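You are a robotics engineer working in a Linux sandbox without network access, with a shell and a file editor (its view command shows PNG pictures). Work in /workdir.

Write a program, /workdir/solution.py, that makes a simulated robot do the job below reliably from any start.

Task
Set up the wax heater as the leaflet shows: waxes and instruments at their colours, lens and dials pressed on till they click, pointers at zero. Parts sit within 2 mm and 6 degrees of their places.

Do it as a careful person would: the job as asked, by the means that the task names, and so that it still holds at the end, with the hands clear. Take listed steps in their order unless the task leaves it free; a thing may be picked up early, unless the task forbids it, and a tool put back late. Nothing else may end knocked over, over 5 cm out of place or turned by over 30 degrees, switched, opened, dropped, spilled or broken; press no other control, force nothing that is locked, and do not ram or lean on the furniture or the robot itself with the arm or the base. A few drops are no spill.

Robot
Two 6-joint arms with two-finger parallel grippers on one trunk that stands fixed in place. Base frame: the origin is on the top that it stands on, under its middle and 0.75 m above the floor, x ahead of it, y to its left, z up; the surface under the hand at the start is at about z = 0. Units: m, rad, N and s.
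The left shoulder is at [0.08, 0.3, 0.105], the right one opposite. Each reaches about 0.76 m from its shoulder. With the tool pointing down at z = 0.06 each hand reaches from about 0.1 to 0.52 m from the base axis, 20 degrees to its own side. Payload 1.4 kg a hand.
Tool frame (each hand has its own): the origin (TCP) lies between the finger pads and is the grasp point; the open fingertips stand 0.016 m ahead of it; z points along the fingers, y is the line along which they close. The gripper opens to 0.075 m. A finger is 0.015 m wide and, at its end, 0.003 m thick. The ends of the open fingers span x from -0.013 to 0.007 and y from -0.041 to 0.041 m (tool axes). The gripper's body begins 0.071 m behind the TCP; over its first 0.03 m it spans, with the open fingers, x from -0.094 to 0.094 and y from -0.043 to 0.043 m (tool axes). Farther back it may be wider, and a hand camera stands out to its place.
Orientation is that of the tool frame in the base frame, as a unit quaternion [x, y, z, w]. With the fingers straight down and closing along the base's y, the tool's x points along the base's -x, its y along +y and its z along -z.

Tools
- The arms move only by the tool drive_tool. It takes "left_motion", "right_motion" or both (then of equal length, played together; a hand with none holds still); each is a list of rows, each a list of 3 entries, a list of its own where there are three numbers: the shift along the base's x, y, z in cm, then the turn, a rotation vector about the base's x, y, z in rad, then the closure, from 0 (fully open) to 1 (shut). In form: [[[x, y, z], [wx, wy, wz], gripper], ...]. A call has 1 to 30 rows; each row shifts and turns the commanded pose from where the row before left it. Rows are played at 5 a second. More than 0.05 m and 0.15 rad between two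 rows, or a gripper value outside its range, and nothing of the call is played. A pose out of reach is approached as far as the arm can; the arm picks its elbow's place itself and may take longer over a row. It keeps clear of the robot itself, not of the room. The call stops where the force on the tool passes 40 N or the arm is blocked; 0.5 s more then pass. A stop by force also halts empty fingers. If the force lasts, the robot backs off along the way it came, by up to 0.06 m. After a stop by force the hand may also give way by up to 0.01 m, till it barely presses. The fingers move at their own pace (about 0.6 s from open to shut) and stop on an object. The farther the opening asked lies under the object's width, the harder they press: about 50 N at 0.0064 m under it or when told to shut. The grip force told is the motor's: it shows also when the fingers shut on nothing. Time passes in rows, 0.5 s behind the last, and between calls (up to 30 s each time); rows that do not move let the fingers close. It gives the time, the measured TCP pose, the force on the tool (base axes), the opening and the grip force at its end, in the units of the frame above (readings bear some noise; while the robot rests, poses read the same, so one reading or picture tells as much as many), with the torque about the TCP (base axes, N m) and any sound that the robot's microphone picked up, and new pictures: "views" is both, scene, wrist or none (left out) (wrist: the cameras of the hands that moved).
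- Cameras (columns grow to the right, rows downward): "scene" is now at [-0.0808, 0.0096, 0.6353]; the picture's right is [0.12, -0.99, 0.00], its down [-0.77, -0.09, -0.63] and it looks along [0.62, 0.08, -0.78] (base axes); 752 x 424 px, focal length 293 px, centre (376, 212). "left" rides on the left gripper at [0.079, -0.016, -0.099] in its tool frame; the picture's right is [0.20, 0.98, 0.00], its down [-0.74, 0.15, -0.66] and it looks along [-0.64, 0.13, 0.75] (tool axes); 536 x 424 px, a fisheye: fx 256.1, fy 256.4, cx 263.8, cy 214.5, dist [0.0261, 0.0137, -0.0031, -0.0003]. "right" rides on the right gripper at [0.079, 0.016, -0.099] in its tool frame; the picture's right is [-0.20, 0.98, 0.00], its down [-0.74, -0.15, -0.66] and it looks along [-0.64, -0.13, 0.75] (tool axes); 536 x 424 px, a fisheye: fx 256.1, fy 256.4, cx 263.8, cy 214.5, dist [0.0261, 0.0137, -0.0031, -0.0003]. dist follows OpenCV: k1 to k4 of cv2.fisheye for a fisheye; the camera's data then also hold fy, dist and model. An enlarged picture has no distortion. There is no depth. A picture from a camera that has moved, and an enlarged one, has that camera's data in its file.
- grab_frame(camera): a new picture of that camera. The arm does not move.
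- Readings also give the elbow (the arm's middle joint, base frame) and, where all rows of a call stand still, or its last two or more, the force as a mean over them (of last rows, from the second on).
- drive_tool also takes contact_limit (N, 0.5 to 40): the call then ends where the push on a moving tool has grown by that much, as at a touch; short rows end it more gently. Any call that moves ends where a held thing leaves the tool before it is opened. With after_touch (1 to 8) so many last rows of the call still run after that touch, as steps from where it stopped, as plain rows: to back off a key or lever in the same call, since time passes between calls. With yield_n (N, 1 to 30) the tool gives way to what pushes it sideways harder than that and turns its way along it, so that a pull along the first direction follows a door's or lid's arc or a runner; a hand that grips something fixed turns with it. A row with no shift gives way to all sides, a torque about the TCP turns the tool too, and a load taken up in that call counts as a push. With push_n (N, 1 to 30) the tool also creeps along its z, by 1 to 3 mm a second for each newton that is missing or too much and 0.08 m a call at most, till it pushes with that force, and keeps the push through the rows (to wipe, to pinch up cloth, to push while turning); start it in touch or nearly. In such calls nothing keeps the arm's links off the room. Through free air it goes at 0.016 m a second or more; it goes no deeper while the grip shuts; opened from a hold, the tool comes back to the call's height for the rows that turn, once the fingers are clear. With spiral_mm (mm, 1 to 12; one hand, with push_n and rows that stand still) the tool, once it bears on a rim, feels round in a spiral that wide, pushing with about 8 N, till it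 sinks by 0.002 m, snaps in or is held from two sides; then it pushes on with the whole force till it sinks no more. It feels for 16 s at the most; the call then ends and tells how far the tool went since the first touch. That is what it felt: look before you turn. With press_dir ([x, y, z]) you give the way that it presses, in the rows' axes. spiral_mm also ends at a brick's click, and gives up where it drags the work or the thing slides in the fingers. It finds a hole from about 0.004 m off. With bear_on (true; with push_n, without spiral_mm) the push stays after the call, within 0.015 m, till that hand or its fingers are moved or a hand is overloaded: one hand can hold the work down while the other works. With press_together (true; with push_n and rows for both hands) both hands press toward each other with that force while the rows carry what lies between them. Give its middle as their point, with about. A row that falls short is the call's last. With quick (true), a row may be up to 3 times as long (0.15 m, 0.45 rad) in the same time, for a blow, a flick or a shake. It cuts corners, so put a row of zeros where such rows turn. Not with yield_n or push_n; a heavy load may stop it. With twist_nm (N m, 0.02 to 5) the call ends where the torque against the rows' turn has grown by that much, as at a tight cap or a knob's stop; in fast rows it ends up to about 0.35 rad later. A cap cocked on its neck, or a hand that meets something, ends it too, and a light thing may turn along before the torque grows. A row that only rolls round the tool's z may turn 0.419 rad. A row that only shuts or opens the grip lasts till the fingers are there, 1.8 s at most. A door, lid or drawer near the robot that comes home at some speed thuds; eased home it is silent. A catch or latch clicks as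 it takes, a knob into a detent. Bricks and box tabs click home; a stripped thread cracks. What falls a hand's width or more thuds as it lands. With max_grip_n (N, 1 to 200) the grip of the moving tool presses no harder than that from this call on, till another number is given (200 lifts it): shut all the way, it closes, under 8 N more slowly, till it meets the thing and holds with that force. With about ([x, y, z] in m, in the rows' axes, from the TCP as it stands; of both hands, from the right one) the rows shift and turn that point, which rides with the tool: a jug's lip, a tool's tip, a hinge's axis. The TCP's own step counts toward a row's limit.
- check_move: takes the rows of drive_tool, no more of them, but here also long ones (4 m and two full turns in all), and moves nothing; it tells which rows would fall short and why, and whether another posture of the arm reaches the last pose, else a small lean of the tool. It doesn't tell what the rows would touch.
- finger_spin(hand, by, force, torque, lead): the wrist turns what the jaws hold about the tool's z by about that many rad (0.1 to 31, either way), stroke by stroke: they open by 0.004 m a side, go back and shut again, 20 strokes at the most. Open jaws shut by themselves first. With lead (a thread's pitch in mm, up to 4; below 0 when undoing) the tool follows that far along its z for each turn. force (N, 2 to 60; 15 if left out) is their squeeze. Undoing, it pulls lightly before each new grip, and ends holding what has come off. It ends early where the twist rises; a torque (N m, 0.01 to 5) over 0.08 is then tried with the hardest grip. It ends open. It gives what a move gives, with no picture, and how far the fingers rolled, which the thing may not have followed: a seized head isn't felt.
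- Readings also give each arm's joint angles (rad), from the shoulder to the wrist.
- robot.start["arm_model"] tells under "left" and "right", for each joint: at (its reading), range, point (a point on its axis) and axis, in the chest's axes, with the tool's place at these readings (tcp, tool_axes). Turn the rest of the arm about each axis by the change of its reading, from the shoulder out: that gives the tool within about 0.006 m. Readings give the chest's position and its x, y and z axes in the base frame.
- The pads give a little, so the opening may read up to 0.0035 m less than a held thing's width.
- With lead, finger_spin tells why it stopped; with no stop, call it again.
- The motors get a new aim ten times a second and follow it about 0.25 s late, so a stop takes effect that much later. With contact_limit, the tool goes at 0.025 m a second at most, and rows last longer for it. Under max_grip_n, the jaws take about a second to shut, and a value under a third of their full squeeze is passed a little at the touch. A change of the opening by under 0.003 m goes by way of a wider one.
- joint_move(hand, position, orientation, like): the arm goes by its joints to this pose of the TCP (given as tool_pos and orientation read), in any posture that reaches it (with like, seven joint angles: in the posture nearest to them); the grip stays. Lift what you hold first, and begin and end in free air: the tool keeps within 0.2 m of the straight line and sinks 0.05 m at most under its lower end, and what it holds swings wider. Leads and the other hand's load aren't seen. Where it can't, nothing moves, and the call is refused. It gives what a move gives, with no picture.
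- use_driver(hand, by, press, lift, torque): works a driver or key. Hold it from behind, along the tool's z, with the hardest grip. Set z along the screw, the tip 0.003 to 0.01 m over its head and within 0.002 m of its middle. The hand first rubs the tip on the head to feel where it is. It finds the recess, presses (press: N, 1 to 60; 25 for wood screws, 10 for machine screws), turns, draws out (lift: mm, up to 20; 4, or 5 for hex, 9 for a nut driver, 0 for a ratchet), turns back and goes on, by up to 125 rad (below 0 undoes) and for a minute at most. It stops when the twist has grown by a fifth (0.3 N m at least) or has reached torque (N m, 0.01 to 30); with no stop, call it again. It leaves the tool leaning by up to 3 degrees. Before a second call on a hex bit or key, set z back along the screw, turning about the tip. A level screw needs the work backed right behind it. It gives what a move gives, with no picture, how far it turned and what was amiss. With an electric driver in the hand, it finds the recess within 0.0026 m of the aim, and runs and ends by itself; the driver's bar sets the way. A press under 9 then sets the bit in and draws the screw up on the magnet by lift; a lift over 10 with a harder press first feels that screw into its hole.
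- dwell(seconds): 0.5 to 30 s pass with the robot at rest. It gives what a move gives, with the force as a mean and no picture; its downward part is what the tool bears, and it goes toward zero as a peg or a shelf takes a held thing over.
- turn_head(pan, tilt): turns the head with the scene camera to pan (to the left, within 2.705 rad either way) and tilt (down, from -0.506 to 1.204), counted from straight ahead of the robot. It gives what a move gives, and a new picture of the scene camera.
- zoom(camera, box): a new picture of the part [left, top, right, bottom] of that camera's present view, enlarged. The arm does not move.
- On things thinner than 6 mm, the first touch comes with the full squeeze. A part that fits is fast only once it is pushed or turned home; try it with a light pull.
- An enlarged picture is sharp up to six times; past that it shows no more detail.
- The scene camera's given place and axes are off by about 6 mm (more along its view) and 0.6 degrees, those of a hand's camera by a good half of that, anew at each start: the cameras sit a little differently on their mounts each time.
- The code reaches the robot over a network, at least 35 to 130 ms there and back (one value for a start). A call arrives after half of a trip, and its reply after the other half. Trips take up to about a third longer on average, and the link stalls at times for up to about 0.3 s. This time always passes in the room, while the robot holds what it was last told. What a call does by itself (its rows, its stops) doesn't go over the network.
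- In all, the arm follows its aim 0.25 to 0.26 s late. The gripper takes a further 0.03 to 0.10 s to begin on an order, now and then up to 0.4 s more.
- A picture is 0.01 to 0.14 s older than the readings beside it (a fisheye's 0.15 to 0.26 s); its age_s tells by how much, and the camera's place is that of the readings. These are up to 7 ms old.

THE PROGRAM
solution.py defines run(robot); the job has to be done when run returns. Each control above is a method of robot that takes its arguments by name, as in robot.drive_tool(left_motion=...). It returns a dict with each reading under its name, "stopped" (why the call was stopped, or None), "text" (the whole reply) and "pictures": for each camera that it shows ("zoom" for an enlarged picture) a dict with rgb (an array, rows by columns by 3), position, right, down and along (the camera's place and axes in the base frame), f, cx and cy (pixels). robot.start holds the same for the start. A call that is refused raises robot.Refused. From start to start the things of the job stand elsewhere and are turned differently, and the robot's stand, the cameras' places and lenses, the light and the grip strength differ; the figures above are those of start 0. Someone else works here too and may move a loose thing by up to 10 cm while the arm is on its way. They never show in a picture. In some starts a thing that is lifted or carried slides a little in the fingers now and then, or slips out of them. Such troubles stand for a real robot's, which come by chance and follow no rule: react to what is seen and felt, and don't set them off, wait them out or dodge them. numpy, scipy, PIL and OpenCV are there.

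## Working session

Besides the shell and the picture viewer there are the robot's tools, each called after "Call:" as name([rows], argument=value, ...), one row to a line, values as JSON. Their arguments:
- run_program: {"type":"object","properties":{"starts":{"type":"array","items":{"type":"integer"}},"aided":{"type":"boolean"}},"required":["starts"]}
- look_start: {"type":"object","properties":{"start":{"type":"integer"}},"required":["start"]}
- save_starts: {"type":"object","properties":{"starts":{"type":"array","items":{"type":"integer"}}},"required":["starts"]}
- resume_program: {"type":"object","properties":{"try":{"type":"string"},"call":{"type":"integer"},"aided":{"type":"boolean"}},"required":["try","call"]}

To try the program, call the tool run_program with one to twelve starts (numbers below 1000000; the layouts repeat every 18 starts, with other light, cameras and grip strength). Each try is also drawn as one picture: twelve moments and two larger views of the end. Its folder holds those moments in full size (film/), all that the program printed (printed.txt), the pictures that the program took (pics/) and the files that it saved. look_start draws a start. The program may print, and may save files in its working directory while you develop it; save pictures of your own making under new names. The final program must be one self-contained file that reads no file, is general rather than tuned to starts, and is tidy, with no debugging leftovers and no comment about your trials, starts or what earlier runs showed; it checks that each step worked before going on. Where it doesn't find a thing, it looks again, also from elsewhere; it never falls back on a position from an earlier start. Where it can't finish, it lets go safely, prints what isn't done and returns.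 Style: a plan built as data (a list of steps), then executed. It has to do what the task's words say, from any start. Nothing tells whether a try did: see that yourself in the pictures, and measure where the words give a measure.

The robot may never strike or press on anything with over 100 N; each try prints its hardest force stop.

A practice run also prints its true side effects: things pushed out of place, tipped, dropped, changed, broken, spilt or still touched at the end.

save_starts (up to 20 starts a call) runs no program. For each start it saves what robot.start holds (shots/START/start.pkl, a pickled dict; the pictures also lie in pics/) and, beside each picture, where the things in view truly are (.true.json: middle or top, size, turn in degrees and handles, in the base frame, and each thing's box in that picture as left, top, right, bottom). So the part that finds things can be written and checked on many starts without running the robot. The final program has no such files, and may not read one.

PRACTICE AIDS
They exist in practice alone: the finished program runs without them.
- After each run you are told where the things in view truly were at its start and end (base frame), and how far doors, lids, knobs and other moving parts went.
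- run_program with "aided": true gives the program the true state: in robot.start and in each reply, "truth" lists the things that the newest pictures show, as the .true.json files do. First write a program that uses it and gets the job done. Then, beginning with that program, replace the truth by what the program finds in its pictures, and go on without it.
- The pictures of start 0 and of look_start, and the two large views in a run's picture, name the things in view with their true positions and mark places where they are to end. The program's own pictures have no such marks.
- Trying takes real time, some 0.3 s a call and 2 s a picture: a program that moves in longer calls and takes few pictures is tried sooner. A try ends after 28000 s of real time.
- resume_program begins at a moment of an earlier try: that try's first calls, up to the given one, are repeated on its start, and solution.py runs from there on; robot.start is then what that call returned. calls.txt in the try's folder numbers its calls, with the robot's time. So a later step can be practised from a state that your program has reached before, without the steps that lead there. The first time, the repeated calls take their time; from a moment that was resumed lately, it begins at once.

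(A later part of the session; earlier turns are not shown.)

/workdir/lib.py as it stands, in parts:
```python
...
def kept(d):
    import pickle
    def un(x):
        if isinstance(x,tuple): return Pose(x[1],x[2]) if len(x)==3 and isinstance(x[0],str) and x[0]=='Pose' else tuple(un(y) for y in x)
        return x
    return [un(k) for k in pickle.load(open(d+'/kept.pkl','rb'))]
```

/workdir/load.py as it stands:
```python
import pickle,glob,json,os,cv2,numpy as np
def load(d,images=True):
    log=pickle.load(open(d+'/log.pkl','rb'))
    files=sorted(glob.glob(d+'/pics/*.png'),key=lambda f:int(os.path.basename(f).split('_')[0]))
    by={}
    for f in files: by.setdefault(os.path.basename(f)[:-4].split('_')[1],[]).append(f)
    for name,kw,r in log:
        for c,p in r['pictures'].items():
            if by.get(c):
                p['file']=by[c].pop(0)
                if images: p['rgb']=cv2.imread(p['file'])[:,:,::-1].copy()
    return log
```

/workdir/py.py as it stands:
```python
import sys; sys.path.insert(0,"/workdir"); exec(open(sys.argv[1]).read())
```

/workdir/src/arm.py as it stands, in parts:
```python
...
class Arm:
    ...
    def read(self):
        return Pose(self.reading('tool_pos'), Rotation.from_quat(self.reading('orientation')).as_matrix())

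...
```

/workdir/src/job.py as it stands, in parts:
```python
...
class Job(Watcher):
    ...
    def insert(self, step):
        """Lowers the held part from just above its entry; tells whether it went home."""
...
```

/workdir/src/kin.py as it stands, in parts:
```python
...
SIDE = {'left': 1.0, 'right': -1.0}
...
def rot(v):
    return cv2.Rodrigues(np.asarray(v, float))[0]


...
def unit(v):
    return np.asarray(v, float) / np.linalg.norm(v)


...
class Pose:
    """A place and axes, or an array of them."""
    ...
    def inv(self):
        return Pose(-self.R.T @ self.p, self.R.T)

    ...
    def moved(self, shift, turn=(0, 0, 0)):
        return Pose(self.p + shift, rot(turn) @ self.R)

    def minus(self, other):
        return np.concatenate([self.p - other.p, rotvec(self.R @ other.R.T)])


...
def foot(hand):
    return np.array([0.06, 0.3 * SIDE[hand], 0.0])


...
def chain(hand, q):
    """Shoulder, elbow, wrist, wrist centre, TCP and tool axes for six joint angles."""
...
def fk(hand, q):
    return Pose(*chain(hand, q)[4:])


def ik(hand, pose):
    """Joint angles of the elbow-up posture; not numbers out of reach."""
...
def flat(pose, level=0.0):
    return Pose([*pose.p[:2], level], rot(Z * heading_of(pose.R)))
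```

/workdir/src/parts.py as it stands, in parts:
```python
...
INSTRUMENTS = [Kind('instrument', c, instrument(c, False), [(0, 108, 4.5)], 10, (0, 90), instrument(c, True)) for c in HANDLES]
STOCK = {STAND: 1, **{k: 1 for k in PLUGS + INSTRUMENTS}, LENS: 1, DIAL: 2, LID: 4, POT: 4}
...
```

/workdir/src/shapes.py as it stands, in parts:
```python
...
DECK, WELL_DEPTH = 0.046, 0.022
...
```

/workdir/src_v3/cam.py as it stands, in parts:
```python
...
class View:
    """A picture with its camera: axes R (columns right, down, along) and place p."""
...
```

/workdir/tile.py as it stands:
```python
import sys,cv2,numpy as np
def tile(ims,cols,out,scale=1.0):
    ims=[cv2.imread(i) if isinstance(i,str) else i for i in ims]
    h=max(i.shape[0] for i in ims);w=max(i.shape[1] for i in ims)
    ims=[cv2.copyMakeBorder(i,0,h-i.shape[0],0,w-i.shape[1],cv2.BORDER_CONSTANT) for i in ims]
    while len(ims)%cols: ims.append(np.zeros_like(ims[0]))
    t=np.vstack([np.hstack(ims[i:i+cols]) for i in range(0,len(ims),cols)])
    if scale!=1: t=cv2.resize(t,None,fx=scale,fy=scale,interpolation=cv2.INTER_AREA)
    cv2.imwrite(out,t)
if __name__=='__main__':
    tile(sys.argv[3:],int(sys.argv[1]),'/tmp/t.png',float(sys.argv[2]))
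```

Call:
run_program(starts=[22,23,24,25,9,10,11,12])

```text
start 22: the program ran to its end; ended at 1014 s after 661 calls; force stops 0; side effects: none; picture: runs/015_start22/film.png
truly, at the start (base frame, m): wax heater middle [0.315, 0.015, 0.028], turned -90.0 degrees; steel wax pot middle [0.423, 0.416, 0.027], turned -90.0 degrees; red wax plug middle [0.511, 0.356, 0.013], turned -12.0 degrees; clear pot lid middle [0.189, 0.368, 0.02], turned -33.0 degrees; steel wax pot middle [0.455, 0.291, 0.023], turned 82.0 degrees; pink wax plug middle [0.334, 0.342, 0.021], turned -53.0 degrees; clear pot lid middle [0.211, 0.196, 0.02], turned -29.0 degrees; steel wax pot middle [0.112, 0.436, 0.019], turned -12.0 degrees; blue wax plug middle [0.425, -0.015, 0.013], turned 120.0 degrees; clear pot lid middle [0.493, 0.468, 0.012], turned 115.0 degrees; steel wax pot middle [0.237, 0.263, 0.027], turned -9.0 degrees; green wax plug middle [0.197, 0.04, 0.013], turned 46.0 degrees; clear pot lid middle [0.282, 0.185, 0.02], turned 94.0 degrees; instrument stand middle [0.525, -0.273, 0.015], turned -95.0 degrees; orange waxing instrument middle [0.405, -0.26, 0.062], turned -90.0 degrees; purple waxing instrument middle [0.405, -0.33, 0.062], turned -90.0 degrees
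truly, at the end (base frame, m): wax heater middle [0.315, 0.015, 0.028], turned -90.0 degrees; steel wax pot middle [0.316, -0.011, 0.043], turned -165.0 degrees; red wax plug middle [0.318, 0.095, 0.041], turned -45.0 degrees; clear pot lid middle [0.316, -0.01, 0.068], turned -138.0 degrees; steel wax pot middle [0.316, 0.041, 0.043], turned 65.0 degrees; pink wax plug middle [0.315, 0.042, 0.041], turned -53.0 degrees; clear pot lid middle [0.316, 0.042, 0.068], turned -59.0 degrees; steel wax pot middle [0.317, -0.063, 0.043], turned -179.0 degrees; blue wax plug middle [0.318, -0.01, 0.041], turned -1.0 degrees; clear pot lid middle [0.317, -0.063, 0.068], turned 10.0 degrees; steel wax pot middle [0.318, 0.093, 0.043], turned -145.0 degrees; green wax plug middle [0.316, -0.062, 0.041], turned 1.0 degrees; clear pot lid middle [0.317, 0.093, 0.068], turned 50.0 degrees; instrument stand middle [0.368, 0.016, 0.061], turned -90.0 degrees; orange waxing instrument middle [0.368, 0.051, 0.106], turned -59.0 degrees; purple waxing instrument middle [0.368, 0.015, 0.106], turned -30.0 degrees
The wax heater is set up.

start 23: the program ran to its end; ended at 1046 s after 668 calls; force stops 0; side effects: none; picture: runs/015_start23/film.png
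truly, at the start (base frame, m): wax heater middle [0.35, -0.142, 0.028], turned -94.0 degrees; steel wax pot middle [0.472, -0.186, 0.019], turned -70.0 degrees; red wax plug middle [0.31, 0.245, 0.021], turned 135.0 degrees; clear pot lid middle [0.298, 0.35, 0.012], turned 74.0 degrees; steel wax pot middle [0.317, 0.012, 0.027], turned 113.0 degrees; pink wax plug middle [0.518, 0.175, 0.013], turned 90.0 degrees; clear pot lid middle [0.16, -0.111, 0.012], turned 147.0 degrees; steel wax pot middle [0.103, 0.114, 0.019], turned 35.0 degrees; blue wax plug middle [0.521, 0.221, 0.013], turned 85.0 degrees; clear pot lid middle [0.186, 0.167, 0.012], turned -71.0 degrees; steel wax pot middle [0.408, 0.19, 0.027], turned 40.0 degrees; green wax plug middle [0.218, -0.115, 0.013], turned -2.0 degrees; clear pot lid middle [0.38, 0.279, 0.016], turned 78.0 degrees; instrument stand middle [0.478, -0.574, 0.011], turned 172.0 degrees; orange waxing instrument middle [0.455, -0.41, 0.062], turned -90.0 degrees; purple waxing instrument middle [0.455, -0.48, 0.062], turned -90.0 degrees
truly, at the end (base frame, m): wax heater middle [0.35, -0.143, 0.028], turned -94.0 degrees; steel wax pot middle [0.354, -0.116, 0.043], turned -89.0 degrees; red wax plug middle [0.359, -0.065, 0.041], turned -123.0 degrees; clear pot lid middle [0.348, -0.22, 0.068], turned -49.0 degrees; steel wax pot middle [0.357, -0.064, 0.043], turned 109.0 degrees; pink wax plug middle [0.353, -0.118, 0.041], turned -90.0 degrees; clear pot lid middle [0.358, -0.064, 0.068], turned 174.0 degrees; steel wax pot middle [0.35, -0.169, 0.043], turned 4.0 degrees; clear pot lid middle [0.35, -0.17, 0.068], turned -116.0 degrees; steel wax pot middle [0.348, -0.22, 0.043], turned -69.0 degrees;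 green wax plug middle [0.349, -0.22, 0.041], turned -79.0 degrees; clear pot lid middle [0.354, -0.116, 0.068], turned -56.0 degrees; instrument stand middle [0.456, -0.207, 0.015], turned -121.0 degrees; orange waxing instrument middle [0.455, -0.41, 0.062], turned -90.0 degrees; purple waxing instrument middle [0.455, -0.48, 0.062], turned -90.0 degrees; teal waxing instrument middle [0.455, -0.34, 0.062], turned -90.0 degrees
Stopped: gave up on the stand in its frame
Not done: stand in its frame, orange instrument in its ring, purple instrument in its ring, teal instrument in its ring

start 24: the program ran to its end; ended at 808 s after 530 calls; force stops 0; side effects: none; picture: runs/015_start24/film.png
truly, at the start (base frame, m): wax heater middle [0.402, -0.223, 0.028], turned -94.0 degrees; steel wax pot middle [0.32, 0.019, 0.027], turned -162.0 degrees; red wax plug middle [0.404, -0.069, 0.021], turned 0.0 degrees; clear pot lid middle [0.116, 0.15, 0.012], turned -3.0 degrees; steel wax pot middle [0.274, 0.223, 0.019], turned -178.0 degrees; pink wax plug middle [0.272, -0.078, 0.021], turned 90.0 degrees; clear pot lid middle [0.111, -0.114, 0.012], turned 26.0 degrees; steel wax pot middle [0.196, -0.171, 0.019], turned 59.0 degrees; blue wax plug middle [0.481, -0.036, 0.021], turned 32.0 degrees; clear pot lid middle [0.566, 0.149, 0.012], turned 72.0 degrees; steel wax pot middle [0.508, 0.017, 0.023], turned 9.0 degrees; green wax plug middle [0.09, 0.043, 0.013], turned -78.0 degrees; clear pot lid middle [0.218, -0.331, 0.012], turned 68.0 degrees; instrument stand middle [0.523, -0.571, 0.015], turned 106.0 degrees; orange waxing instrument middle [0.434, -0.535, 0.062], turned -83.0 degrees; purple waxing instrument middle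 [0.443, -0.605, 0.062], turned -83.0 degrees
truly, at the end (base frame, m): wax heater middle [0.402, -0.223, 0.028], turned -94.0 degrees; steel wax pot middle [0.41, -0.145, 0.043], turned 179.0 degrees; red wax plug middle [0.412, -0.145, 0.041], turned -26.0 degrees; clear pot lid middle [0.41, -0.145, 0.068], turned -80.0 degrees; steel wax pot middle [0.403, -0.249, 0.043], turned 163.0 degrees; clear pot lid middle [0.403, -0.249, 0.068], turned -7.0 degrees; steel wax pot middle [0.406, -0.197, 0.043], turned 144.0 degrees; blue wax plug middle [0.404, -0.249, 0.041], turned -3.0 degrees; clear pot lid middle [0.399, -0.301, 0.068], turned 41.0 degrees; steel wax pot middle [0.399, -0.301, 0.043], turned 34.0 degrees; green wax plug middle [0.399, -0.302, 0.041], turned 53.0 degrees; clear pot lid middle [0.406, -0.197, 0.068], turned 124.0 degrees; instrument stand middle [0.454, -0.227, 0.061], turned -94.0 degrees; orange waxing instrument middle [0.456, -0.191, 0.106], turned -42.0 degrees; purple waxing instrument middle [0.455, -0.227, 0.106], turned -57.0 degrees; teal waxing instrument middle [0.452, -0.263, 0.106], turned -87.0 degrees
The wax heater is set up.

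start 25: the program ran to its end; ended at 836 s after 490 calls; force stops 0; side effects: none; picture: runs/015_start25/film.png
truly, at the start (base frame, m): wax heater middle [0.344, -0.254, 0.028], turned 173.0 degrees; steel wax pot middle [0.13, -0.076, 0.019], turned -135.0 degrees; red wax plug middle [0.153, -0.202, 0.013], turned -119.0 degrees; clear pot lid middle [0.487, 0.232, 0.012], turned -33.0 degrees; steel wax pot middle [0.442, -0.036, 0.027], turned 8.0 degrees; pink wax plug middle [0.449, 0.13, 0.021], turned 177.0 degrees; clear pot lid middle [0.214, -0.052, 0.012], turned 112.0 degrees; steel wax pot middle [0.374, 0.007, 0.027], turned -112.0 degrees; blue wax plug middle [0.508, 0.095, 0.013], turned 142.0 degrees; clear pot lid middle [0.336, -0.056, 0.019], turned 18.0 degrees; steel wax pot middle [0.559, 0.006, 0.019], turned 167.0 degrees; green wax plug middle [0.568, 0.069, 0.013], turned -30.0 degrees; clear pot lid middle [0.267, 0.129, 0.02], turned -120.0 degrees; instrument stand middle [0.599, -0.62, 0.015], turned -102.0 degrees; orange waxing instrument middle [0.455, -0.51, 0.062], turned -90.0 degrees; purple waxing instrument middle [0.455, -0.58, 0.062], turned -90.0 degrees
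truly, at the end (base frame, m): wax heater middle [0.344, -0.254, 0.028], turned 173.0 degrees; steel wax pot middle [0.318, -0.252, 0.043], turned 142.0 degrees; red wax plug middle [0.422, -0.267, 0.041], turned -19.0 degrees; clear pot lid middle [0.266, -0.247, 0.068], turned -162.0 degrees; steel wax pot middle [0.421, -0.266, 0.043], turned -29.0 degrees; pink wax plug middle [0.369, -0.258, 0.041], turned 65.0 degrees; clear pot lid middle [0.37, -0.26, 0.068], turned 121.0 degrees; steel wax pot middle [0.37, -0.259, 0.043], turned -150.0 degrees; blue wax plug middle [0.32, -0.252, 0.041], turned 164.0 degrees; clear pot lid middle [0.422, -0.265, 0.068], turned -4.0 degrees; steel wax pot middle [0.266, -0.247, 0.043], turned 145.0 degrees; green wax plug middle [0.264, -0.246, 0.041], turned -100.0 degrees; clear pot lid middle [0.318, -0.253, 0.068], turned -169.0 degrees; instrument stand middle [0.599, -0.62, 0.015], turned -102.0 degrees; orange waxing instrument middle [0.455, -0.51, 0.062], turned -90.0 degrees; purple waxing instrument middle [0.455, -0.58, 0.062], turned -90.0 degrees
Stopped: gave up on the stand in its frame
Not done: stand in its frame, orange instrument in its ring, purple instrument in its ring, teal instrument in its ring

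start 9: the program ran to its end; ended at 992 s after 776 calls; force stops 0; side effects: none; picture: runs/015_start9/film.png
truly, at the start (base frame, m): wax heater middle [0.357, -0.131, 0.028], turned -90.0 degrees; steel wax pot middle [0.411, 0.279, 0.024], turned -14.0 degrees; red wax plug middle [0.524, 0.158, 0.013], turned 75.0 degrees; clear pot lid middle [0.27, 0.122, 0.02], turned -164.0 degrees; steel wax pot middle [0.232, 0.327, 0.019], turned 158.0 degrees; pink wax plug middle [0.24, -0.041, 0.013], turned 56.0 degrees; clear pot lid middle [0.218, -0.113, 0.012], turned 74.0 degrees; steel wax pot middle [0.434, 0.134, 0.027], turned 14.0 degrees; blue wax plug middle [0.474, -0.088, 0.013], turned -159.0 degrees; clear pot lid middle [0.123, 0.162, 0.012], turned 148.0 degrees; steel wax pot middle [0.22, 0.25, 0.024], turned 96.0 degrees; green wax plug middle [0.52, 0.253, 0.013], turned 93.0 degrees; clear pot lid middle [0.206, -0.193, 0.012], turned 161.0 degrees; instrument stand middle [0.424, -0.582, 0.021], turned -155.0 degrees; orange waxing instrument middle [0.458, -0.445, 0.062], turned -91.0 degrees; purple waxing instrument middle [0.456, -0.515, 0.062], turned -91.0 degrees
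truly, at the end (base frame, m): wax heater middle [0.357, -0.131, 0.028], turned -90.0 degrees; steel wax pot middle [0.36, -0.157, 0.043], turned -152.0 degrees; red wax plug middle [0.359, -0.051, 0.041], turned -2.0 degrees; clear pot lid middle [0.36, -0.157, 0.068], turned -180.0 degrees; steel wax pot middle [0.36, -0.209, 0.043], turned 55.0 degrees; pink wax plug middle [0.359, -0.105, 0.041], turned -20.0 degrees; clear pot lid middle [0.36, -0.052, 0.068], turned 104.0 degrees; steel wax pot middle [0.36, -0.052, 0.043], turned 13.0 degrees; blue wax plug middle [0.361, -0.157, 0.041], turned -159.0 degrees; clear pot lid middle [0.36, -0.209, 0.068], turned 88.0 degrees; steel wax pot middle [0.36, -0.105, 0.043], turned 65.0 degrees; green wax plug middle [0.36, -0.207, 0.041], turned -22.0 degrees; clear pot lid middle [0.36, -0.104, 0.068], turned -170.0 degrees; instrument stand middle [0.409, -0.132, 0.061], turned -90.0 degrees; orange waxing instrument middle [0.409, -0.096, 0.106], turned -46.0 degrees; purple waxing instrument middle [0.41, -0.132, 0.106], turned -2.0 degrees
The wax heater is set up.

start 10: the program ran to its end; ended at 842 s after 519 calls; force stops 0; side effects: heater dial is still touched; picture: runs/015_start10/film.png
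truly, at the start (base frame, m): wax heater middle [0.371, 0.177, 0.028], turned -11.0 degrees; steel wax pot middle [0.092, 0.533, 0.019], turned -75.0 degrees; red wax plug middle [0.475, 0.402, 0.021], turned 2.0 degrees; clear pot lid middle [0.351, 0.645, 0.012], turned -178.0 degrees; steel wax pot middle [0.29, 0.56, 0.027], turned 154.0 degrees; steel wax pot middle [0.184, 0.195, 0.019], turned -122.0 degrees; blue wax plug middle [0.261, 0.285, 0.013], turned 1.0 degrees; clear pot lid middle [0.438, 0.527, 0.02], turned 22.0 degrees; steel wax pot middle [0.411, 0.343, 0.027], turned 122.0 degrees; green wax plug middle [0.254, 0.467, 0.021], turned 7.0 degrees; clear pot lid middle [0.189, 0.067, 0.012], turned -170.0 degrees; instrument stand middle [0.33, -0.284, 0.022], turned -133.0 degrees; orange waxing instrument middle [0.422, -0.15, 0.062], turned -91.0 degrees; purple waxing instrument middle [0.421, -0.22, 0.062], turned -91.0 degrees; teal waxing instrument middle [0.423, -0.08, 0.062], turned -91.0 degrees; heater dial middle [0.126, 0.099, 0.008], turned -8.0 degrees
truly, at the end (base frame, m): wax heater middle [0.371, 0.177, 0.028], turned -11.0 degrees; steel wax pot middle [0.448, 0.164, 0.043], turned -173.0 degrees; red wax plug middle [0.293, 0.195, 0.041], turned -69.0 degrees; clear pot lid middle [0.396, 0.175, 0.068], turned -27.0 degrees; steel wax pot middle [0.397, 0.175, 0.043], turned -66.0 degrees; pink wax plug middle [0.349, 0.183, 0.041], turned -85.0 degrees; clear pot lid middle [0.448, 0.164, 0.068], turned 143.0 degrees; steel wax pot middle [0.295, 0.193, 0.043], turned 153.0 degrees; blue wax plug middle [0.396, 0.176, 0.041], turned 121.0 degrees; clear pot lid middle [0.346, 0.184, 0.068], turned -36.0 degrees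; steel wax pot middle [0.346, 0.184, 0.043], turned 94.0 degrees; green wax plug middle [0.447, 0.165, 0.041], turned -94.0 degrees; clear pot lid middle [0.294, 0.194, 0.068], turned -150.0 degrees; instrument stand middle [0.33, -0.284, 0.022], turned -134.0 degrees; orange waxing instrument middle [0.422, -0.15, 0.062], turned -91.0 degrees; purple waxing instrument middle [0.421, -0.22, 0.062], turned -91.0 degrees
Stopped: gave up on the right dial at zero
Not done: right dial at zero, stand in its frame, orange instrument in its ring, purple instrument in its ring, teal instrument in its ring

start 11: the program ran to its end; ended at 996 s after 655 calls; force stops 0; side effects: none; picture: runs/015_start11/film.png
truly, at the start (base frame, m): wax heater middle [0.365, -0.035, 0.028], turned -90.0 degrees; steel wax pot middle [0.16, 0.281, 0.019], turned -59.0 degrees; red wax plug middle [0.367, 0.178, 0.021], turned 101.0 degrees; clear pot lid middle [0.273, 0.428, 0.012], turned 52.0 degrees; steel wax pot middle [0.216, 0.207, 0.023], turned 79.0 degrees; pink wax plug middle [0.202, 0.288, 0.013], turned 85.0 degrees; clear pot lid middle [0.301, 0.289, 0.02], turned 162.0 degrees; steel wax pot middle [0.411, 0.247, 0.027], turned -84.0 degrees; blue wax plug middle [0.63, 0.198, 0.013], turned -21.0 degrees; clear pot lid middle [0.372, 0.361, 0.02], turned 126.0 degrees; steel wax pot middle [0.444, 0.347, 0.027], turned -41.0 degrees; green wax plug middle [0.492, 0.066, 0.013], turned -118.0 degrees; clear pot lid middle [0.229, 0.103, 0.015], turned 124.0 degrees; instrument stand middle [0.182, -0.08, 0.015], turned 48.0 degrees; orange waxing instrument middle [0.455, -0.31, 0.062], turned -90.0 degrees; purple waxing instrument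 middle [0.455, -0.38, 0.062], turned -90.0 degrees
truly, at the end (base frame, m): wax heater middle [0.365, -0.035, 0.028], turned -90.0 degrees; steel wax pot middle [0.368, -0.061, 0.043], turned 92.0 degrees; red wax plug middle [0.366, 0.044, 0.041], turned 147.0 degrees; clear pot lid middle [0.367, -0.113, 0.068], turned -97.0 degrees; steel wax pot middle [0.366, -0.009, 0.043], turned 124.0 degrees; pink wax plug middle [0.368, -0.01, 0.041], turned -11.0 degrees; clear pot lid middle [0.366, -0.01, 0.068], turned 118.0 degrees; steel wax pot middle [0.367, 0.043, 0.043], turned 36.0 degrees; blue wax plug middle [0.369, -0.062, 0.041], turned -67.0 degrees; clear pot lid middle [0.367, -0.061, 0.068], turned 65.0 degrees; steel wax pot middle [0.367, -0.113, 0.043], turned -116.0 degrees; green wax plug middle [0.367, -0.113, 0.041], turned -102.0 degrees; clear pot lid middle [0.367, 0.043, 0.068], turned -176.0 degrees; instrument stand middle [0.418, -0.034, 0.061], turned -90.0 degrees; orange waxing instrument middle [0.417, 0.002, 0.106], turned -45.0 degrees; purple waxing instrument middle [0.418, -0.034, 0.106], turned 30.0 degrees
The wax heater is set up.

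start 12: the program ran to its end; ended at 1061 s after 785 calls; force stops 0; side effects: none; picture: runs/015_start12/film.png
truly, at the start (base frame, m): wax heater middle [0.345, -0.129, 0.028], turned -86.0 degrees; steel wax pot middle [0.162, 0.207, 0.019], turned -19.0 degrees; red wax plug middle [0.354, 0.24, 0.021], turned -21.0 degrees; clear pot lid middle [0.349, 0.359, 0.012], turned 86.0 degrees; steel wax pot middle [0.275, 0.113, 0.027], turned 36.0 degrees; pink wax plug middle [0.578, 0.139, 0.013], turned 100.0 degrees; clear pot lid middle [0.19, -0.006, 0.012], turned 2.0 degrees; steel wax pot middle [0.152, 0.273, 0.019], turned -155.0 degrees; blue wax plug middle [0.232, -0.207, 0.013], turned -17.0 degrees; clear pot lid middle [0.279, 0.179, 0.02], turned -172.0 degrees; steel wax pot middle [0.475, -0.047, 0.019], turned 159.0 degrees; green wax plug middle [0.548, 0.203, 0.013], turned -19.0 degrees; clear pot lid middle [0.453, 0.344, 0.012], turned 155.0 degrees; instrument stand middle [0.347, -0.345, 0.023], turned -103.0 degrees; orange waxing instrument middle [0.453, -0.396, 0.062], turned -86.0 degrees; purple waxing instrument middle [0.458, -0.466, 0.062], turned -86.0 degrees
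truly, at the end (base frame, m): wax heater middle [0.345, -0.129, 0.028], turned -86.0 degrees; steel wax pot middle [0.349, -0.155, 0.043], turned -105.0 degrees; red wax plug middle [0.341, -0.051, 0.041], turned 10.0 degrees; clear pot lid middle [0.354, -0.208, 0.068], turned -45.0 degrees; steel wax pot middle [0.345, -0.103, 0.043], turned 25.0 degrees; pink wax plug middle [0.345, -0.104, 0.041], turned 74.0 degrees; clear pot lid middle [0.341, -0.051, 0.068], turned 6.0 degrees; steel wax pot middle [0.354, -0.207, 0.043], turned -105.0 degrees; blue wax plug middle [0.348, -0.155, 0.041], turned -73.0 degrees; clear pot lid middle [0.345, -0.103, 0.068], turned 116.0 degrees; steel wax pot middle [0.341, -0.051, 0.043], turned 178.0 degrees; green wax plug middle [0.352, -0.207, 0.041], turned 1.0 degrees; clear pot lid middle [0.349, -0.156, 0.068], turned 40.0 degrees; instrument stand middle [0.398, -0.125, 0.061], turned -86.0 degrees; orange waxing instrument middle [0.395, -0.09, 0.106], turned -35.0 degrees; purple waxing instrument middle [0.398, -0.126, 0.106], turned -5.0 degrees
The wax heater is set up.
```

```bash
cd /workdir
for s in 23 25 10; do echo == $s; tac runs/015_start$s/out.txt | grep -v "settle\|down\|heater" | head -34 | tac | sed 's/  */ /g' | cut -c1-130 | uniq; done
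```

```text
== 23
[593] locate stand 0.934 [ 2.3 2. -0.5] -0.0142 True
[593] move left 10.3 relay [306.7 183. 62. ] 22 [0, 0]
[597] locate stand 0.822 [-20.3 -2.7 -0.7] -0.0137 True
[597] move left 10.3 relay [286.2 180. 62. ] 22 [0, 0]
[599] locate stand 0.829 [ 1.5 -0.1 -1.8] -0.0188 True
[602] gripped 21.9 23
[605] hold 0.891 [-0.5 -0.2 -0. -1.6 16. -0.5] 21.9
[609] STEP stand in its frame 950
[609] move left 4.87 last [312. 107.1 62. ] 22 [40, 50]
[612] locate stand 0.452 [-3.8 -1.4 3.9] 0.0112 True
[616] locate stand 0.95 [ 4.8 1.7 -2.1] -0.0152 True
[616] move left 10.3 relay [289.8 93.8 62. ] 22 [10, 10]
[618] locate stand 0.81 [-3.8 -2.4 0.9] 0.0149 True
[622] gripped 21.9 23.5
[625] hold 0.921 [-1.5 0.2 0.8 -1.5 5.3 8.4] 21.9
[629] STEP stand in its frame 990
[629] move right 4.94 last [128.2 108.6 54. ] 22 [40, 50]
[632] locate stand 0.236 [21.6 14.5 4.1] 0.000613 True
[634] locate stand 0.846 [18.7 8.5 1.2] -0.0193 True
[634] move right 5.09 last [147.4 117.3 54. ] 22 [39, 50]
[636] locate stand 0.832 [-1.6 -3.5 2.2] -0.0161 True
[639] gripped 21.6 23.6
[642] hold 0.945 [ 3.1 0. -1. -9.6 18.8 1. ] 21.6
[643] STEP stand in its frame 1.02e+03
[645] hold 0.937 [ 3.1 0. -0.9 -9.3 17.9 -0.8] 21.6
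[648] hold 0.935 [ 3.1 0. -1. -8.6 17.6 -1.9] 21.6
[651] hold 0.822 [ 3. 0. -0.9 -9.5 17.3 -0.6] 21.6
[652] STEP stand in its frame 1.03e+03
[654] hold 0.797 [ 1.9 0.2 -1.9 -7. 7.7 -6.7] 21.6
[657] hold 0.83 [ 1.8 0.1 -1.7 -7.7 8.2 -6.8] 21.6
[658] STEP stand in its frame 1.03e+03
[660] hold 0.715 [ 1.5 0.2 -1.4 -10.1 4.5 -10.5] 21.6
[663] hold 0.35 [ 3. 0.3 -3.4 3.8 38.9 -17.5] 21.6
[668] cpu 139 MB 356
== 25
[413] STEP right dial at zero 657
[413] move right 1.93 last [ 109.2 -500.9 -0.3] 25 [0, 0]
[416] locate dial 0.754 [-13.8 -10.2 3.6] 1 True
[416] move right 1.84 last [ 93.7 -512. 0. ] 25 [0, 0]
[418] locate dial 0.814 [1.2 0.7 3.2] 1 True
[423] gripped 25 40.9
[428] hold 0.887 [ 1.6 -0. -4.1 -14.2 -15.1 3.1] 25
[440] seated right dial at zero 0.906 0.858 0.108 [0.7 0.3 0.7]
[440] STEP stand in its frame 701
[442] locate stand 0.821 [ -5.6 -13.5 -0.7] 0.999 True
[442] TROUBLE no way to reach the stand
[442] STEP stand in its frame 711
[450] survey [ 342.8 -253.1 0. ] stan:0.82(599,-620,1.0) inst:0.96(455,-510,1.0) inst:0.96(455,-440,1.0) inst:0.95(456,-580,1.0)
[450] STEP stand in its frame 720
[452] locate stand 0.825 [ -5.7 -12.9 -2.8] 0.999 True
[452] TROUBLE no way to reach the stand
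[452] STEP stand in its frame 740
[460] survey [ 342.8 -253.1 0. ] stan:0.83(599,-620,1.0) inst:0.97(455,-510,1.0) inst:0.96(455,-440,1.0) inst:0.95(455,-580,1.0)
[460] STEP stand in its frame 750
[462] locate stand 0.825 [ -4.4 -11.1 -0.7] 0.999 True
[462] TROUBLE no way to reach the stand
[462] STEP stand in its frame 770
[470] survey [ 342.8 -253.1 0. ] stan:0.83(599,-620,1.0) inst:0.96(455,-510,1.0) inst:0.96(455,-440,1.0) inst:0.95(456,-580,1.0)
[470] STEP stand in its frame 779
[472] locate stand 0.818 [ -3.6 -10.5 -1. ] 0.999 True
[472] TROUBLE no way to reach the stand
[472] STEP stand in its frame 798
[480] survey [ 342.8 -253.1 0. ] stan:0.83(599,-620,1.0) inst:0.96(455,-510,1.0) inst:0.95(455,-440,1.0) inst:0.95(455,-580,1.0)
[480] STEP stand in its frame 807
[482] locate stand 0.816 [-3.6 -9.2 -0.6] 0.999 True
[482] TROUBLE no way to reach the stand
[482] STEP stand in its frame 827
[490] survey [ 342.8 -253.1 0. ] stan:0.83(599,-620,1.0) inst:0.96(455,-510,1.0) inst:0.95(455,-580,1.0) inst:0.95(455,-440,1.0)
[490] cpu 153 MB 295
== 10
[418] mat 0.998 [ 0.1 -0. 0. -0. 0. 1.1]
[418] locate lens 0.947 [-0.5 -1.1 3.8] 1 True
[418] mat 0.998 [ 0. -0. 0. -0. 0. 0.]
[425] gripped 15 41.2
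[429] hold 0.904 [ 1.9 0. -3.6 25.2 -3.1 4. ] 15
[445] seated lens on the lamp 0.873 0.845 0.804 [ 2.5 0.7 -0. ]
[445] STEP left dial at zero 740
[446] move left 1.92 last [126.8 98.7 -0. ] 25 [0, 0]
[450] locate dial 0.83 [-7.3 -2.3 3.4] 1 True
[454] locate dial 0.845 [0.2 1.4 3.3] 1 True
[459] gripped 24.1 41
[463] hold 0.829 [ 3.2 -0.1 -3.9 3.5 -5.7 -8.2] 24.1
[475] hold 0.837 [ 0.1 -0. -0.1 1.4 0.5 -0.2] 24.1
[484] hold 0.835 [ 0. -0. -0. 0.6 0.4 0.6] 24.1
[493] hold 0.836 [ 0. -0. -0. 0.2 0.3 1.1] 24.1
[504] seated left dial at zero 0.813 1 0.226 [ 0.3 -0.8 0. ]
[504] STEP right dial at zero 813
[504] move left 6.66 last [ 241.9 -249.1 7.8] 25 [40, 40]
[507] locate dial 0.816 [-10.7 -2.7 8.7] 1 True
[507] mat 0.693 [ -0. -18.5 0. -0.1 1.1 13.5]
[507] move left 6.57 last [ 234.6 -266.8 8. ] 25 [40, 40]
[509] locate dial 0.827 [-1.6 14.9 8.7] 1 True
[515] gripped 22.3 41
[518] hold 0.614 [ 8.3 -0.2 -15.3 -408.7 613.4 -373. ] 21.4
[519] STEP right dial at zero 842
[519] cpu 105 MB 325
```

```bash
cd /workdir; for s in 22 24 9 11 12 23 25 10; do echo == $s $(tail -1 runs/015_start$s/out.txt); grep -E "TROUBLE|askew|Trace" runs/015_start$s/out.txt | sed 's/  */ /g' | cut -c1-60 | head -9 | tr '\n' ';'; echo; done
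```

```text
== 22 [661] cpu 139 MB 331
[161] TROUBLE no pot where it was seen;[182] TROUBLE no pot where it was seen;[245] TROUBLE no plug where it was seen;
== 24 [530] cpu 75.1 MB 313
[519] askew 0.549 [ 10.6 10.2 -14.7 26.5 14.9 0.9];
== 9 [776] cpu 89.8 MB 351
[264] TROUBLE the plug is not in the hand;[668] TROUBLE stopped in row 4 (right hand): the arm was blo;
== 11 [655] cpu 112 MB 363
[490] TROUBLE stopped in row 1 (right hand): the held thing ;
== 12 [785] cpu 94.6 MB 321
[143] TROUBLE out of reach;[263] TROUBLE the pot does not stay in place;
== 23 [668] cpu 139 MB 356
[334] TROUBLE the lid is not in the hand;[405] TROUBLE the heater is not where it was;[548] TROUBLE no stand where it was seen;[643] TROUBLE the heater is not where it was;[652] TROUBLE the heater is not where it was;[658] TROUBLE the heater is not where it was;[661] TROUBLE the heater is not where it was;
== 25 [490] cpu 153 MB 295
[233] TROUBLE the plug is not in the hand;[244] TROUBLE the plug is not in the hand;[442] TROUBLE no way to reach the stand;[452] TROUBLE no way to reach the stand;[462] TROUBLE no way to reach the stand;[472] TROUBLE no way to reach the stand;[482] TROUBLE no way to reach the stand;
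== 10 [519] cpu 105 MB 325
[351] TROUBLE the lid is not in the hand;[356] TROUBLE no lid where it was seen;[519] TROUBLE no room to set it down;[519] TROUBLE no room to set it down;[519] TROUBLE no room to set it down;[519] TROUBLE no room to set it down;[519] TROUBLE no room to set it down;[519] TROUBLE no room to set it down;[519] TROUBLE no room to set it down;
```

```bash
cd /workdir; cat > t_cal.py <<'E'
from lib import *
import glob,pickle,json
from scipy.optimize import least_squares
np.set_printoptions(precision=1,suppress=True,linewidth=200)
def truth(n):
    t=json.load(open(glob.glob(f'/workdir/shots/{n%18}/pics/*scene.true.json')[0])); return t if isinstance(t,list) else t.get('things',t)
def rd(r,h): return Pose(r[h+'_tool_pos'],Rotation.from_quat(r[h+'_orientation']).as_matrix())
def data(d):
    L=pickle.load(open(d+'/log.pkl','rb')); K=kept(d); T=truth(int(d.split('start')[1])); s=L[0][2]; ks=list(STOCK); out={}
    for h in SIDE:
        v=dict(s['pictures'][h]); v['rgb']=np.zeros((2,2,3)); v=View(v); M=rd(s,h).inv@Pose(v.p,v.R); H=[];P=[];prior=None
        for k in K:
            if k[1]=='sighting' and k[2]==h: prior=k[4]
            if k[1] in('fit','locate') and k[2]==h and k[6]>0.65:
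                v=dict(L[k[0]][2]['pictures']['zoom']); v['rgb']=np.zeros((2,2,3)); v=View(v); q=ik(h,Pose(v.p,v.R)@M.inv); rel=k[5].inv@k[4]
                if k[1]=='fit': H.append((q,rel,k[0])); heater=k[4]
                else:
                    kind=ks[k[3]]; c=k[4]@(Z*kind.height/2); t=min(T,key=lambda t:np.linalg.norm(c-t['centre']))
                    if np.linalg.norm(c-t['centre'])<0.025 and kind.name[:3] in t['name'] and kind not in INSTRUMENTS: P.append((q,rel@(Z*kind.height/2),np.array(t['centre']),k[0],kind.name))
        out[h]=(H,P,prior,flat(heater) if H else None)
    return out
def feats(h,q):
    sh,el,wr,ce,tcp,R=chain(h,q); u=unit((ce-foot(h))*[1,1,0]); com=tcp-R[:,2]*0.1
    return np.array([(0.3*el+0.7*ce-sh)@u,(0.2*wr+0.8*com-el)@u,(com-wr)@u])
def solve(h,H,P,prior,heater,model):
    F={id(x):feats(h,x[0]) for x in H+P}; q0=np.array([0,0.5,1.4,1.2,1.57,0])
    def cam(x,s):
        q=s[0]+x[:6]
        if 's' in model: q=q+np.r_[0,x[15:18]*(F[id(s)]-[0.2,0.15,0.05]),0,0]
        if 'g' in model: q=q+x[18:24]*(s[0]-q0)
        return fk(h,q)@prior[0].moved(x[6:9],x[9:12])
    def res(x,raw=False):
        hp=heater.moved([x[12],x[13],0],Z*x[14]); pt=Z*DECK
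        a=np.array([np.r_[(c@s[1])@pt-hp@pt,(c@s[1]).minus(hp)[3:]] for s in H for c in [cam(x,s)]])
        b=np.array([cam(x,s)@s[1]-s[2] for s in P]).reshape(-1,3)
        if raw: return a,b
        return np.r_[(a/[.001,.001,.001,.006,.006,.005]).ravel(),(b/[.001,.001,.0012]).ravel(),x[:6]/.05,np.linalg.cholesky(prior[1]).T@x[6:12],x[12:15]/[.003,.003,.01],x[15:18]/.3,x[18:24]/.05]
    x=least_squares(res,np.zeros(24),loss='soft_l1',f_scale=2).x; return x,res(x,True)
if __name__=='__main__':
  for d in sys.argv[2:]:
    for h,(H,P,prior,heater) in data('runs/'+d).items():
        if len(P)<5: continue
        print(d,h,len(H),len(P))
        for model in('','s','g'):
            x,(a,b)=solve(h,H[::2],P,prior,heater,model); print('   %-2s'%model,'heater',np.sqrt((a**2).mean(0))*1000,'parts',np.sqrt((b**2).mean(0))*1000,'max',np.abs(b).max(0)*1000,x[15:18]*1000 if model=='s' else x[18:]*1000 if model else x[:6]*1000)
E
python3 py.py t_cal.py 015_start10 015_start25 015_start9 2>&1 | sed 's/  */ /g'
```

```text
015_start10 left 54 19
 heater [0.3 0.6 0.7 2.4 2.4 1.8] parts [5.2 2.6 2.9] max [9.6 5.8 6.6] [31.8 1.5 2.6 10.6 49.5 2.6]
 s heater [0.3 0.6 0.7 2.5 2. 1.8] parts [5.1 2.6 2.9] max [9.6 5.8 6.7] [ 8.9 30.7 -2.6]
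 g heater [0.5 0.9 0.7 2.5 2.2 2.5] parts [1.6 2.4 2.9] max [3. 6.4 6.9] [-20.3 -2.7 -3.6 -5.4 32.2 3.5]
015_start25 left 16 8
 heater [1.7 0.7 2.7 4.8 5. 3.4] parts [8.8 6.7 3.2] max [15.9 10.6 4.2] [-17.1 -6. 17. 14.1 -10.6 102.7]
 s heater [1.9 1.3 2. 5.9 4.2 3. ] parts [8.3 5.9 2.8] max [15.7 9.1 3.4] [ 96.4 -407.5 809.5]
 g heater [1.7 1.6 1.5 4.4 4.6 4.2] parts [7.9 5. 2.3] max [14.6 7.5 3.4] [ 8.5 -8.8 -45.9 -34.8 20.1 9.2]
015_start25 right 41 21
 heater [0.8 2.2 1.5 6.2 6.5 2.5] parts [5.4 7.6 1.9] max [ 9.6 15.7 4.7] [ -4. 17.3 -10.8 31.8 25.2 -44.9]
 s heater [0.8 2.2 1.5 6.1 6.1 2.5] parts [5.1 7.9 2. ] max [ 9.4 16.1 4.9] [-14.9 16.2 -6.5]
 g heater [0.9 0.8 1.2 5.7 2.8 3.9] parts [3.9 1.4 2. ] max [7.2 2.8 4.6] [-28.8 4. 6.8 6.3 -14. 2.1]
015_start9 left 19 9
 heater [ 0.6 1.5 1.6 7.2 14.6 3.4] parts [2.2 2.5 1.6] max [4.5 4.6 2.4] [ 26.9 0.7 -2.2 -14.2 47.2 -26.4]
 s heater [ 0.6 1. 1.1 4.3 12.6 3.1] parts [2.2 2.5 1.6] max [3.8 4.6 2.8] [ 66.3 202.5 -183.3]
 g heater [ 0.4 0.5 1. 4.7 12.9 2.8] parts [2.3 1.5 2. ] max [4.4 3.9 3.2] [ 6.8 12.7 -4.3 -20.3 -35.5 -3.3]
```

```bash
cd /workdir; cat > /tmp/a.py <<'E'
from t_cal import *
for d,h in (('015_start25','right'),('015_start10','left'),('015_start25','left')):
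    H,P,prior,heater=data('runs/'+d)[h]
    x,(a,b)=solve(h,H,[],prior,heater,''); print(d,h,x[:6]*1000,x[12:15]*1000,np.sqrt((a**2).mean(0))*1000)
    last=None
    for s,e in sorted(zip(P,b),key=lambda z:z[0][0][0]):
        u=unit((s[2]-foot(h))*[1,1,0])
        if last is None or np.abs(last-s[0]).max()>0.05: print('  ',s[3],s[4][:4],np.degrees(s[0]).round().astype(int),'r %d'%(1000*np.linalg.norm((s[2]-foot(h))[:2])),np.array([e@u,e@np.cross(Z,u),e[2]])*1000)
        last=s[0]
E
python3 py.py /tmp/a.py 2>&1 | sed 's/  */ /g'
```

```text
015_start25 right [ 4.3 -5.2 15.4 34.2 27.6 -29.8] [-1.6 -0.9 1.8] [0.5 0.9 0.7 5. 3.8 2.5]
015_start10 left [18.1 -0.4 3. 11.7 50.4 -0.4] [-1.4 0.8 -0.3] [0.3 0.6 0.4 2. 2.2 2. ]
015_start25 left [-11.7 24.4 -22.2 21.7 -13. 100.3] [-0.2 -0.7 3.5] [2. 0.8 0.8 4.9 4.4 3.1]
```

```bash
cd /workdir; sed -i 's/    x=least_squares(res,np.zeros(24),loss=.soft_l1.,f_scale=2).x; return x,res(x,True)/    x=least_squares(res,np.zeros(24),loss="soft_l1",f_scale=2).x; solve.cam=cam; return x,res(x,True)/' t_cal.py; sed -i 's/    last=None/    last=None; b=[solve.cam(x,s)@s[1]-s[2] for s in P]/' /tmp/a.py; python3 py.py /tmp/a.py 2>&1 | sed 's/  */ /g'
```

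```text
015_start25 right [ 4.3 -5.2 15.4 34.2 27.6 -29.8] [-1.6 -0.9 1.8] [0.5 0.9 0.7 5. 3.8 2.5]
 472 stan [-35 20 65 70 86 81] r 626 [ -1.3 -13. -0.4]
 152 plug [ 40 -23 132 69 89 28] r 135 [-11.1 7. 2.3]
 276 lid [42 19 89 60 90 14] r 368 [-10.4 6.2 2.4]
 38 pot [ 43 36 63 76 98 -106] r 464 [-10.2 3.8 2. ]
 59 pot [44 39 55 74 88 0] r 439 [-9.9 6.9 3.5]
 176 plug [ 44 44 56 40 70 -24] r 579 [-7.9 7.4 4.7]
 202 plug [44 47 53 39 98 13] r 597 [-6.8 3.2 4. ]
 61 pot [45 37 59 72 88 1] r 439 [-10.3 6.7 4.8]
 200 plug [ 47 51 47 45 113 32] r 597 [-7.4 6.2 4. ]
 298 lid [ 64 11 102 64 89 -39] r 291 [-8.4 9.3 2.9]
 84 pot [ 65 -2 113 66 88 36] r 234 [-6.4 11.6 2.6]
 319 lid [ 72 41 58 76 97 -106] r 476 [-6.8 9.2 3.9]
015_start10 left [18.1 -0.4 3. 11.7 50.4 -0.4] [-1.4 0.8 -0.3] [0.3 0.6 0.4 2. 2.2 2. ]
 176 pot [-85 -6 117 59 86 -9] r 235 [4.9 8.3 6. ]
 346 lid [-52 44 53 72 88 8] r 451 [0.9 7.9 4.5]
 344 lid [-52 41 58 70 88 9] r 451 [0.8 6.6 4.2]
 280 plug [-45 -3 114 60 92 31] r 255 [-0.7 7.2 2.2]
 147 pot [ -43 14 94 71 87 -102] r 347 [1. 7.9 3.3]
 241 plug [-34 0 128 68 62 55] r 201 [-6.7 2.9 -2.7]
 324 lid [-33 40 59 71 87 -1] r 440 [-1. 6. 2.]
 322 lid [-33 42 55 72 87 -1] r 440 [-1. 6. 1.2]
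 239 plug [-32 1 126 68 62 56] r 201 [-6.8 2.8 -2.8]
 198 plug [-20 30 74 73 88 101] r 427 [-1.8 4.2 0.8]
 123 pot [-15 16 91 72 87 91] r 353 [-2.9 4.2 -0.7]
 98 pot [ 34 -16 126 68 87 20] r 162 [-3.4 -1.7 0.1]
 300 lid [ 50 1 114 65 87 81] r 266 [-2.2 -5.8 1.7]
 450 dial [ 77 -4 121 62 87 -33] r 211 [-0.9 -6.2 3.1]
015_start25 left [-11.7 24.4 -22.2 21.7 -13. 100.3] [-0.2 -0.7 3.5] [2. 0.8 0.8 4.9 4.4 3.1]
 227 plug [ 20 40 63 42 65 -39] r 558 [ 1.6 -0.1 -6.5]
 343 lid [ 21 27 83 59 130 71] r 432 [-1. -1.9 -3.2]
 236 plug [ 24 35 75 30 86 -11] r 558 [12.6 -8. -6.5]
 109 pot [ 28 46 51 44 80 -18] r 579 [ 0.9 -0.5 -4.7]
 247 plug [ 30 39 66 36 109 18] r 558 [25.2 -7.2 -5.9]
 249 plug [ 30 43 59 39 109 18] r 558 [24.8 -7.2 -5.9]
```

```bash
cd /workdir; python3 - <<'E'
s=open('t_cal.py').read()
s=s.replace("flat(heater) if H else None)","Pose([*T[0]['centre'][:2],0],rot(Z*np.radians(T[0]['yaw']))))")
open('t_cal.py','w').write(s)
E
python3 py.py t_cal.py 015_start10 015_start25 015_start9 015_start22 2>&1 | sed 's/  */ /g' | cut -c1-120; grep calibrated runs/015_start25/out.txt runs/015_start10/out.txt | sed 's/  */ /g'; python3 - <<'E'
import sys; sys.path.insert(0,'/workdir')
from lib import *
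np.set_printoptions(precision=1)
for d in('015_start25','015_start10'):
    print(d,' '.join('%d%s(%.0f,%.0f)'%(k[0],k[2][0],*k[4].p[:2]*1000) for k in [k for k in kept('runs/'+d) if k[1]=='fit'][::3]))
E
```

```text
015_start10 left 54 19
 heater [0.3 0.6 0.7 2.4 2.4 1.8] parts [5.1 2.6 2.9] max [9.6 5.8 6.6] [31.8 1.6 2.5 10.6 49.5 2.6]
 s heater [0.3 0.6 0.7 2.5 2. 1.8] parts [5.1 2.6 2.9] max [9.6 5.8 6.7] [ 8.8 30.5 -2.6]
 g heater [0.5 0.9 0.7 2.5 2.3 2.5] parts [1.6 2.5 2.9] max [3. 6.4 6.9] [-20.3 -2.7 -3.5 -5.4 32.4 3.5]
015_start25 left 16 8
 heater [1.7 0.7 2.7 4.8 5.1 3.5] parts [8.7 6.7 3.2] max [15.6 10.7 4.1] [-16.9 -6.9 18.3 13.8 -10.4 103.4]
 s heater [1.9 1.2 2. 5.9 4.3 3.1] parts [8.3 6. 2.8] max [15.5 9.1 3.4] [ 99.2 -406.4 797.8]
 g heater [1.7 1.6 1.5 4.3 4.7 4.1] parts [7.8 5. 2.3] max [14.4 7.4 3.4] [ 9.6 -7.1 -45.6 -33.7 21. 9.2]
015_start25 right 41 21
 heater [0.8 2.2 1.6 6.3 6.5 2.5] parts [5.3 7.7 1.9] max [ 9.5 15.8 4.8] [ -4. 17.8 -11.5 31.9 25.3 -45.5]
 s heater [0.8 2.3 1.5 6.2 6.1 2.5] parts [5. 7.9 2. ] max [ 9.3 16.1 5. ] [-16.1 10.1 3.4]
 g heater [0.9 0.8 1.2 5.8 2.8 4. ] parts [3.9 1.4 2.1] max [7.1 2.8 4.7] [-28.9 3.4 6.5 5.9 -13.9 2.1]
015_start9 left 19 9
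 heater [ 0.6 1.5 1.6 7.3 14.7 3.4] parts [2.2 2.5 1.6] max [4.5 4.6 2.4] [ 26.8 0.7 -2.2 -14. 47.2 -25.1]
 s heater [ 0.6 1. 1.1 4.3 12.7 3.1] parts [2.2 2.5 1.6] max [3.7 4.5 2.8] [ 66.1 202.5 -186.5]
 g heater [ 0.4 0.5 1. 4.7 12.9 2.8] parts [2.3 1.5 2. ] max [4.4 4. 3.1] [ 5.9 12.8 -4.2 -20.2 -35.8 -3.2]
015_start22 left 35 11
 heater [0.6 0.8 1. 3.5 6. 1.9] parts [2.5 1.9 1.2] max [4.6 3.8 2.7] [ 12.3 -7.6 7.2 -14.6 31.1 2.2]
 s heater [0.6 0.9 0.4 2.5 4.3 1.9] parts [2.3 2. 0.9] max [4.8 3.8 1.8] [ 88.9 72.2 -23.7]
 g heater [0.7 0.7 0.4 2.2 4.2 3.4] parts [1.1 1.4 1.1] max [2.3 2.3 2.5] [ 17.4 15.5 -4.8 -11.2 1.6 -3.1]
runs/015_start25/out.txt:[24] calibrated left [-10.2 -8.5 22.2 2.5 -13.2 100.8] [ 0.4 -0.4 -1.2] [ 0. -0.]
runs/015_start25/out.txt:[35] calibrated right [ 13.4 32.1 -27.5 39.2 26.9 -16.1] [-1.9 -0.6 0.8] [-0. -0.]
runs/015_start10/out.txt:[24] calibrated left [ 19.6 12.3 -14.4 18.2 50.9 -3.3] [-0.5 0.6 -1.1] [-0.1 0. ]
runs/015_start10/out.txt:[35] calibrated right [ 3.3 9. -1.5 14. 21.7 -18.1] [-0.6 -0.8 -0.3] [-0. -0.]
015_start25 16l(338,-263) 22l(343,-252) 29r(342,-256) 35r(341,-256) 55r(341,-256) 79r(341,-256) 104r(340,-257) 129l(347,-256) 162r(340,-260) 186r(340,-257) 211r(337,-256) 257l(342,-255) 283r(337,-258) 294r(336,-258) 315r(336,-261) 337r(337,-259) 361l(347,-257) 388r(337,-257) 412r(337,-257) 439r(334,-258)
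015_start10 16l(373,168) 22l(370,178) 29r(371,178) 35r(372,174) 119l(370,178) 141l(369,178) 166l(368,176) 194l(367,177) 215l(366,178) 235l(367,178) 274l(368,178) 296l(367,177) 318l(366,177) 340l(367,178) 385l(368,176) 409l(369,177) 444l(368,177) 476l(368,176) 487l(368,176) 503l(368,177)
```

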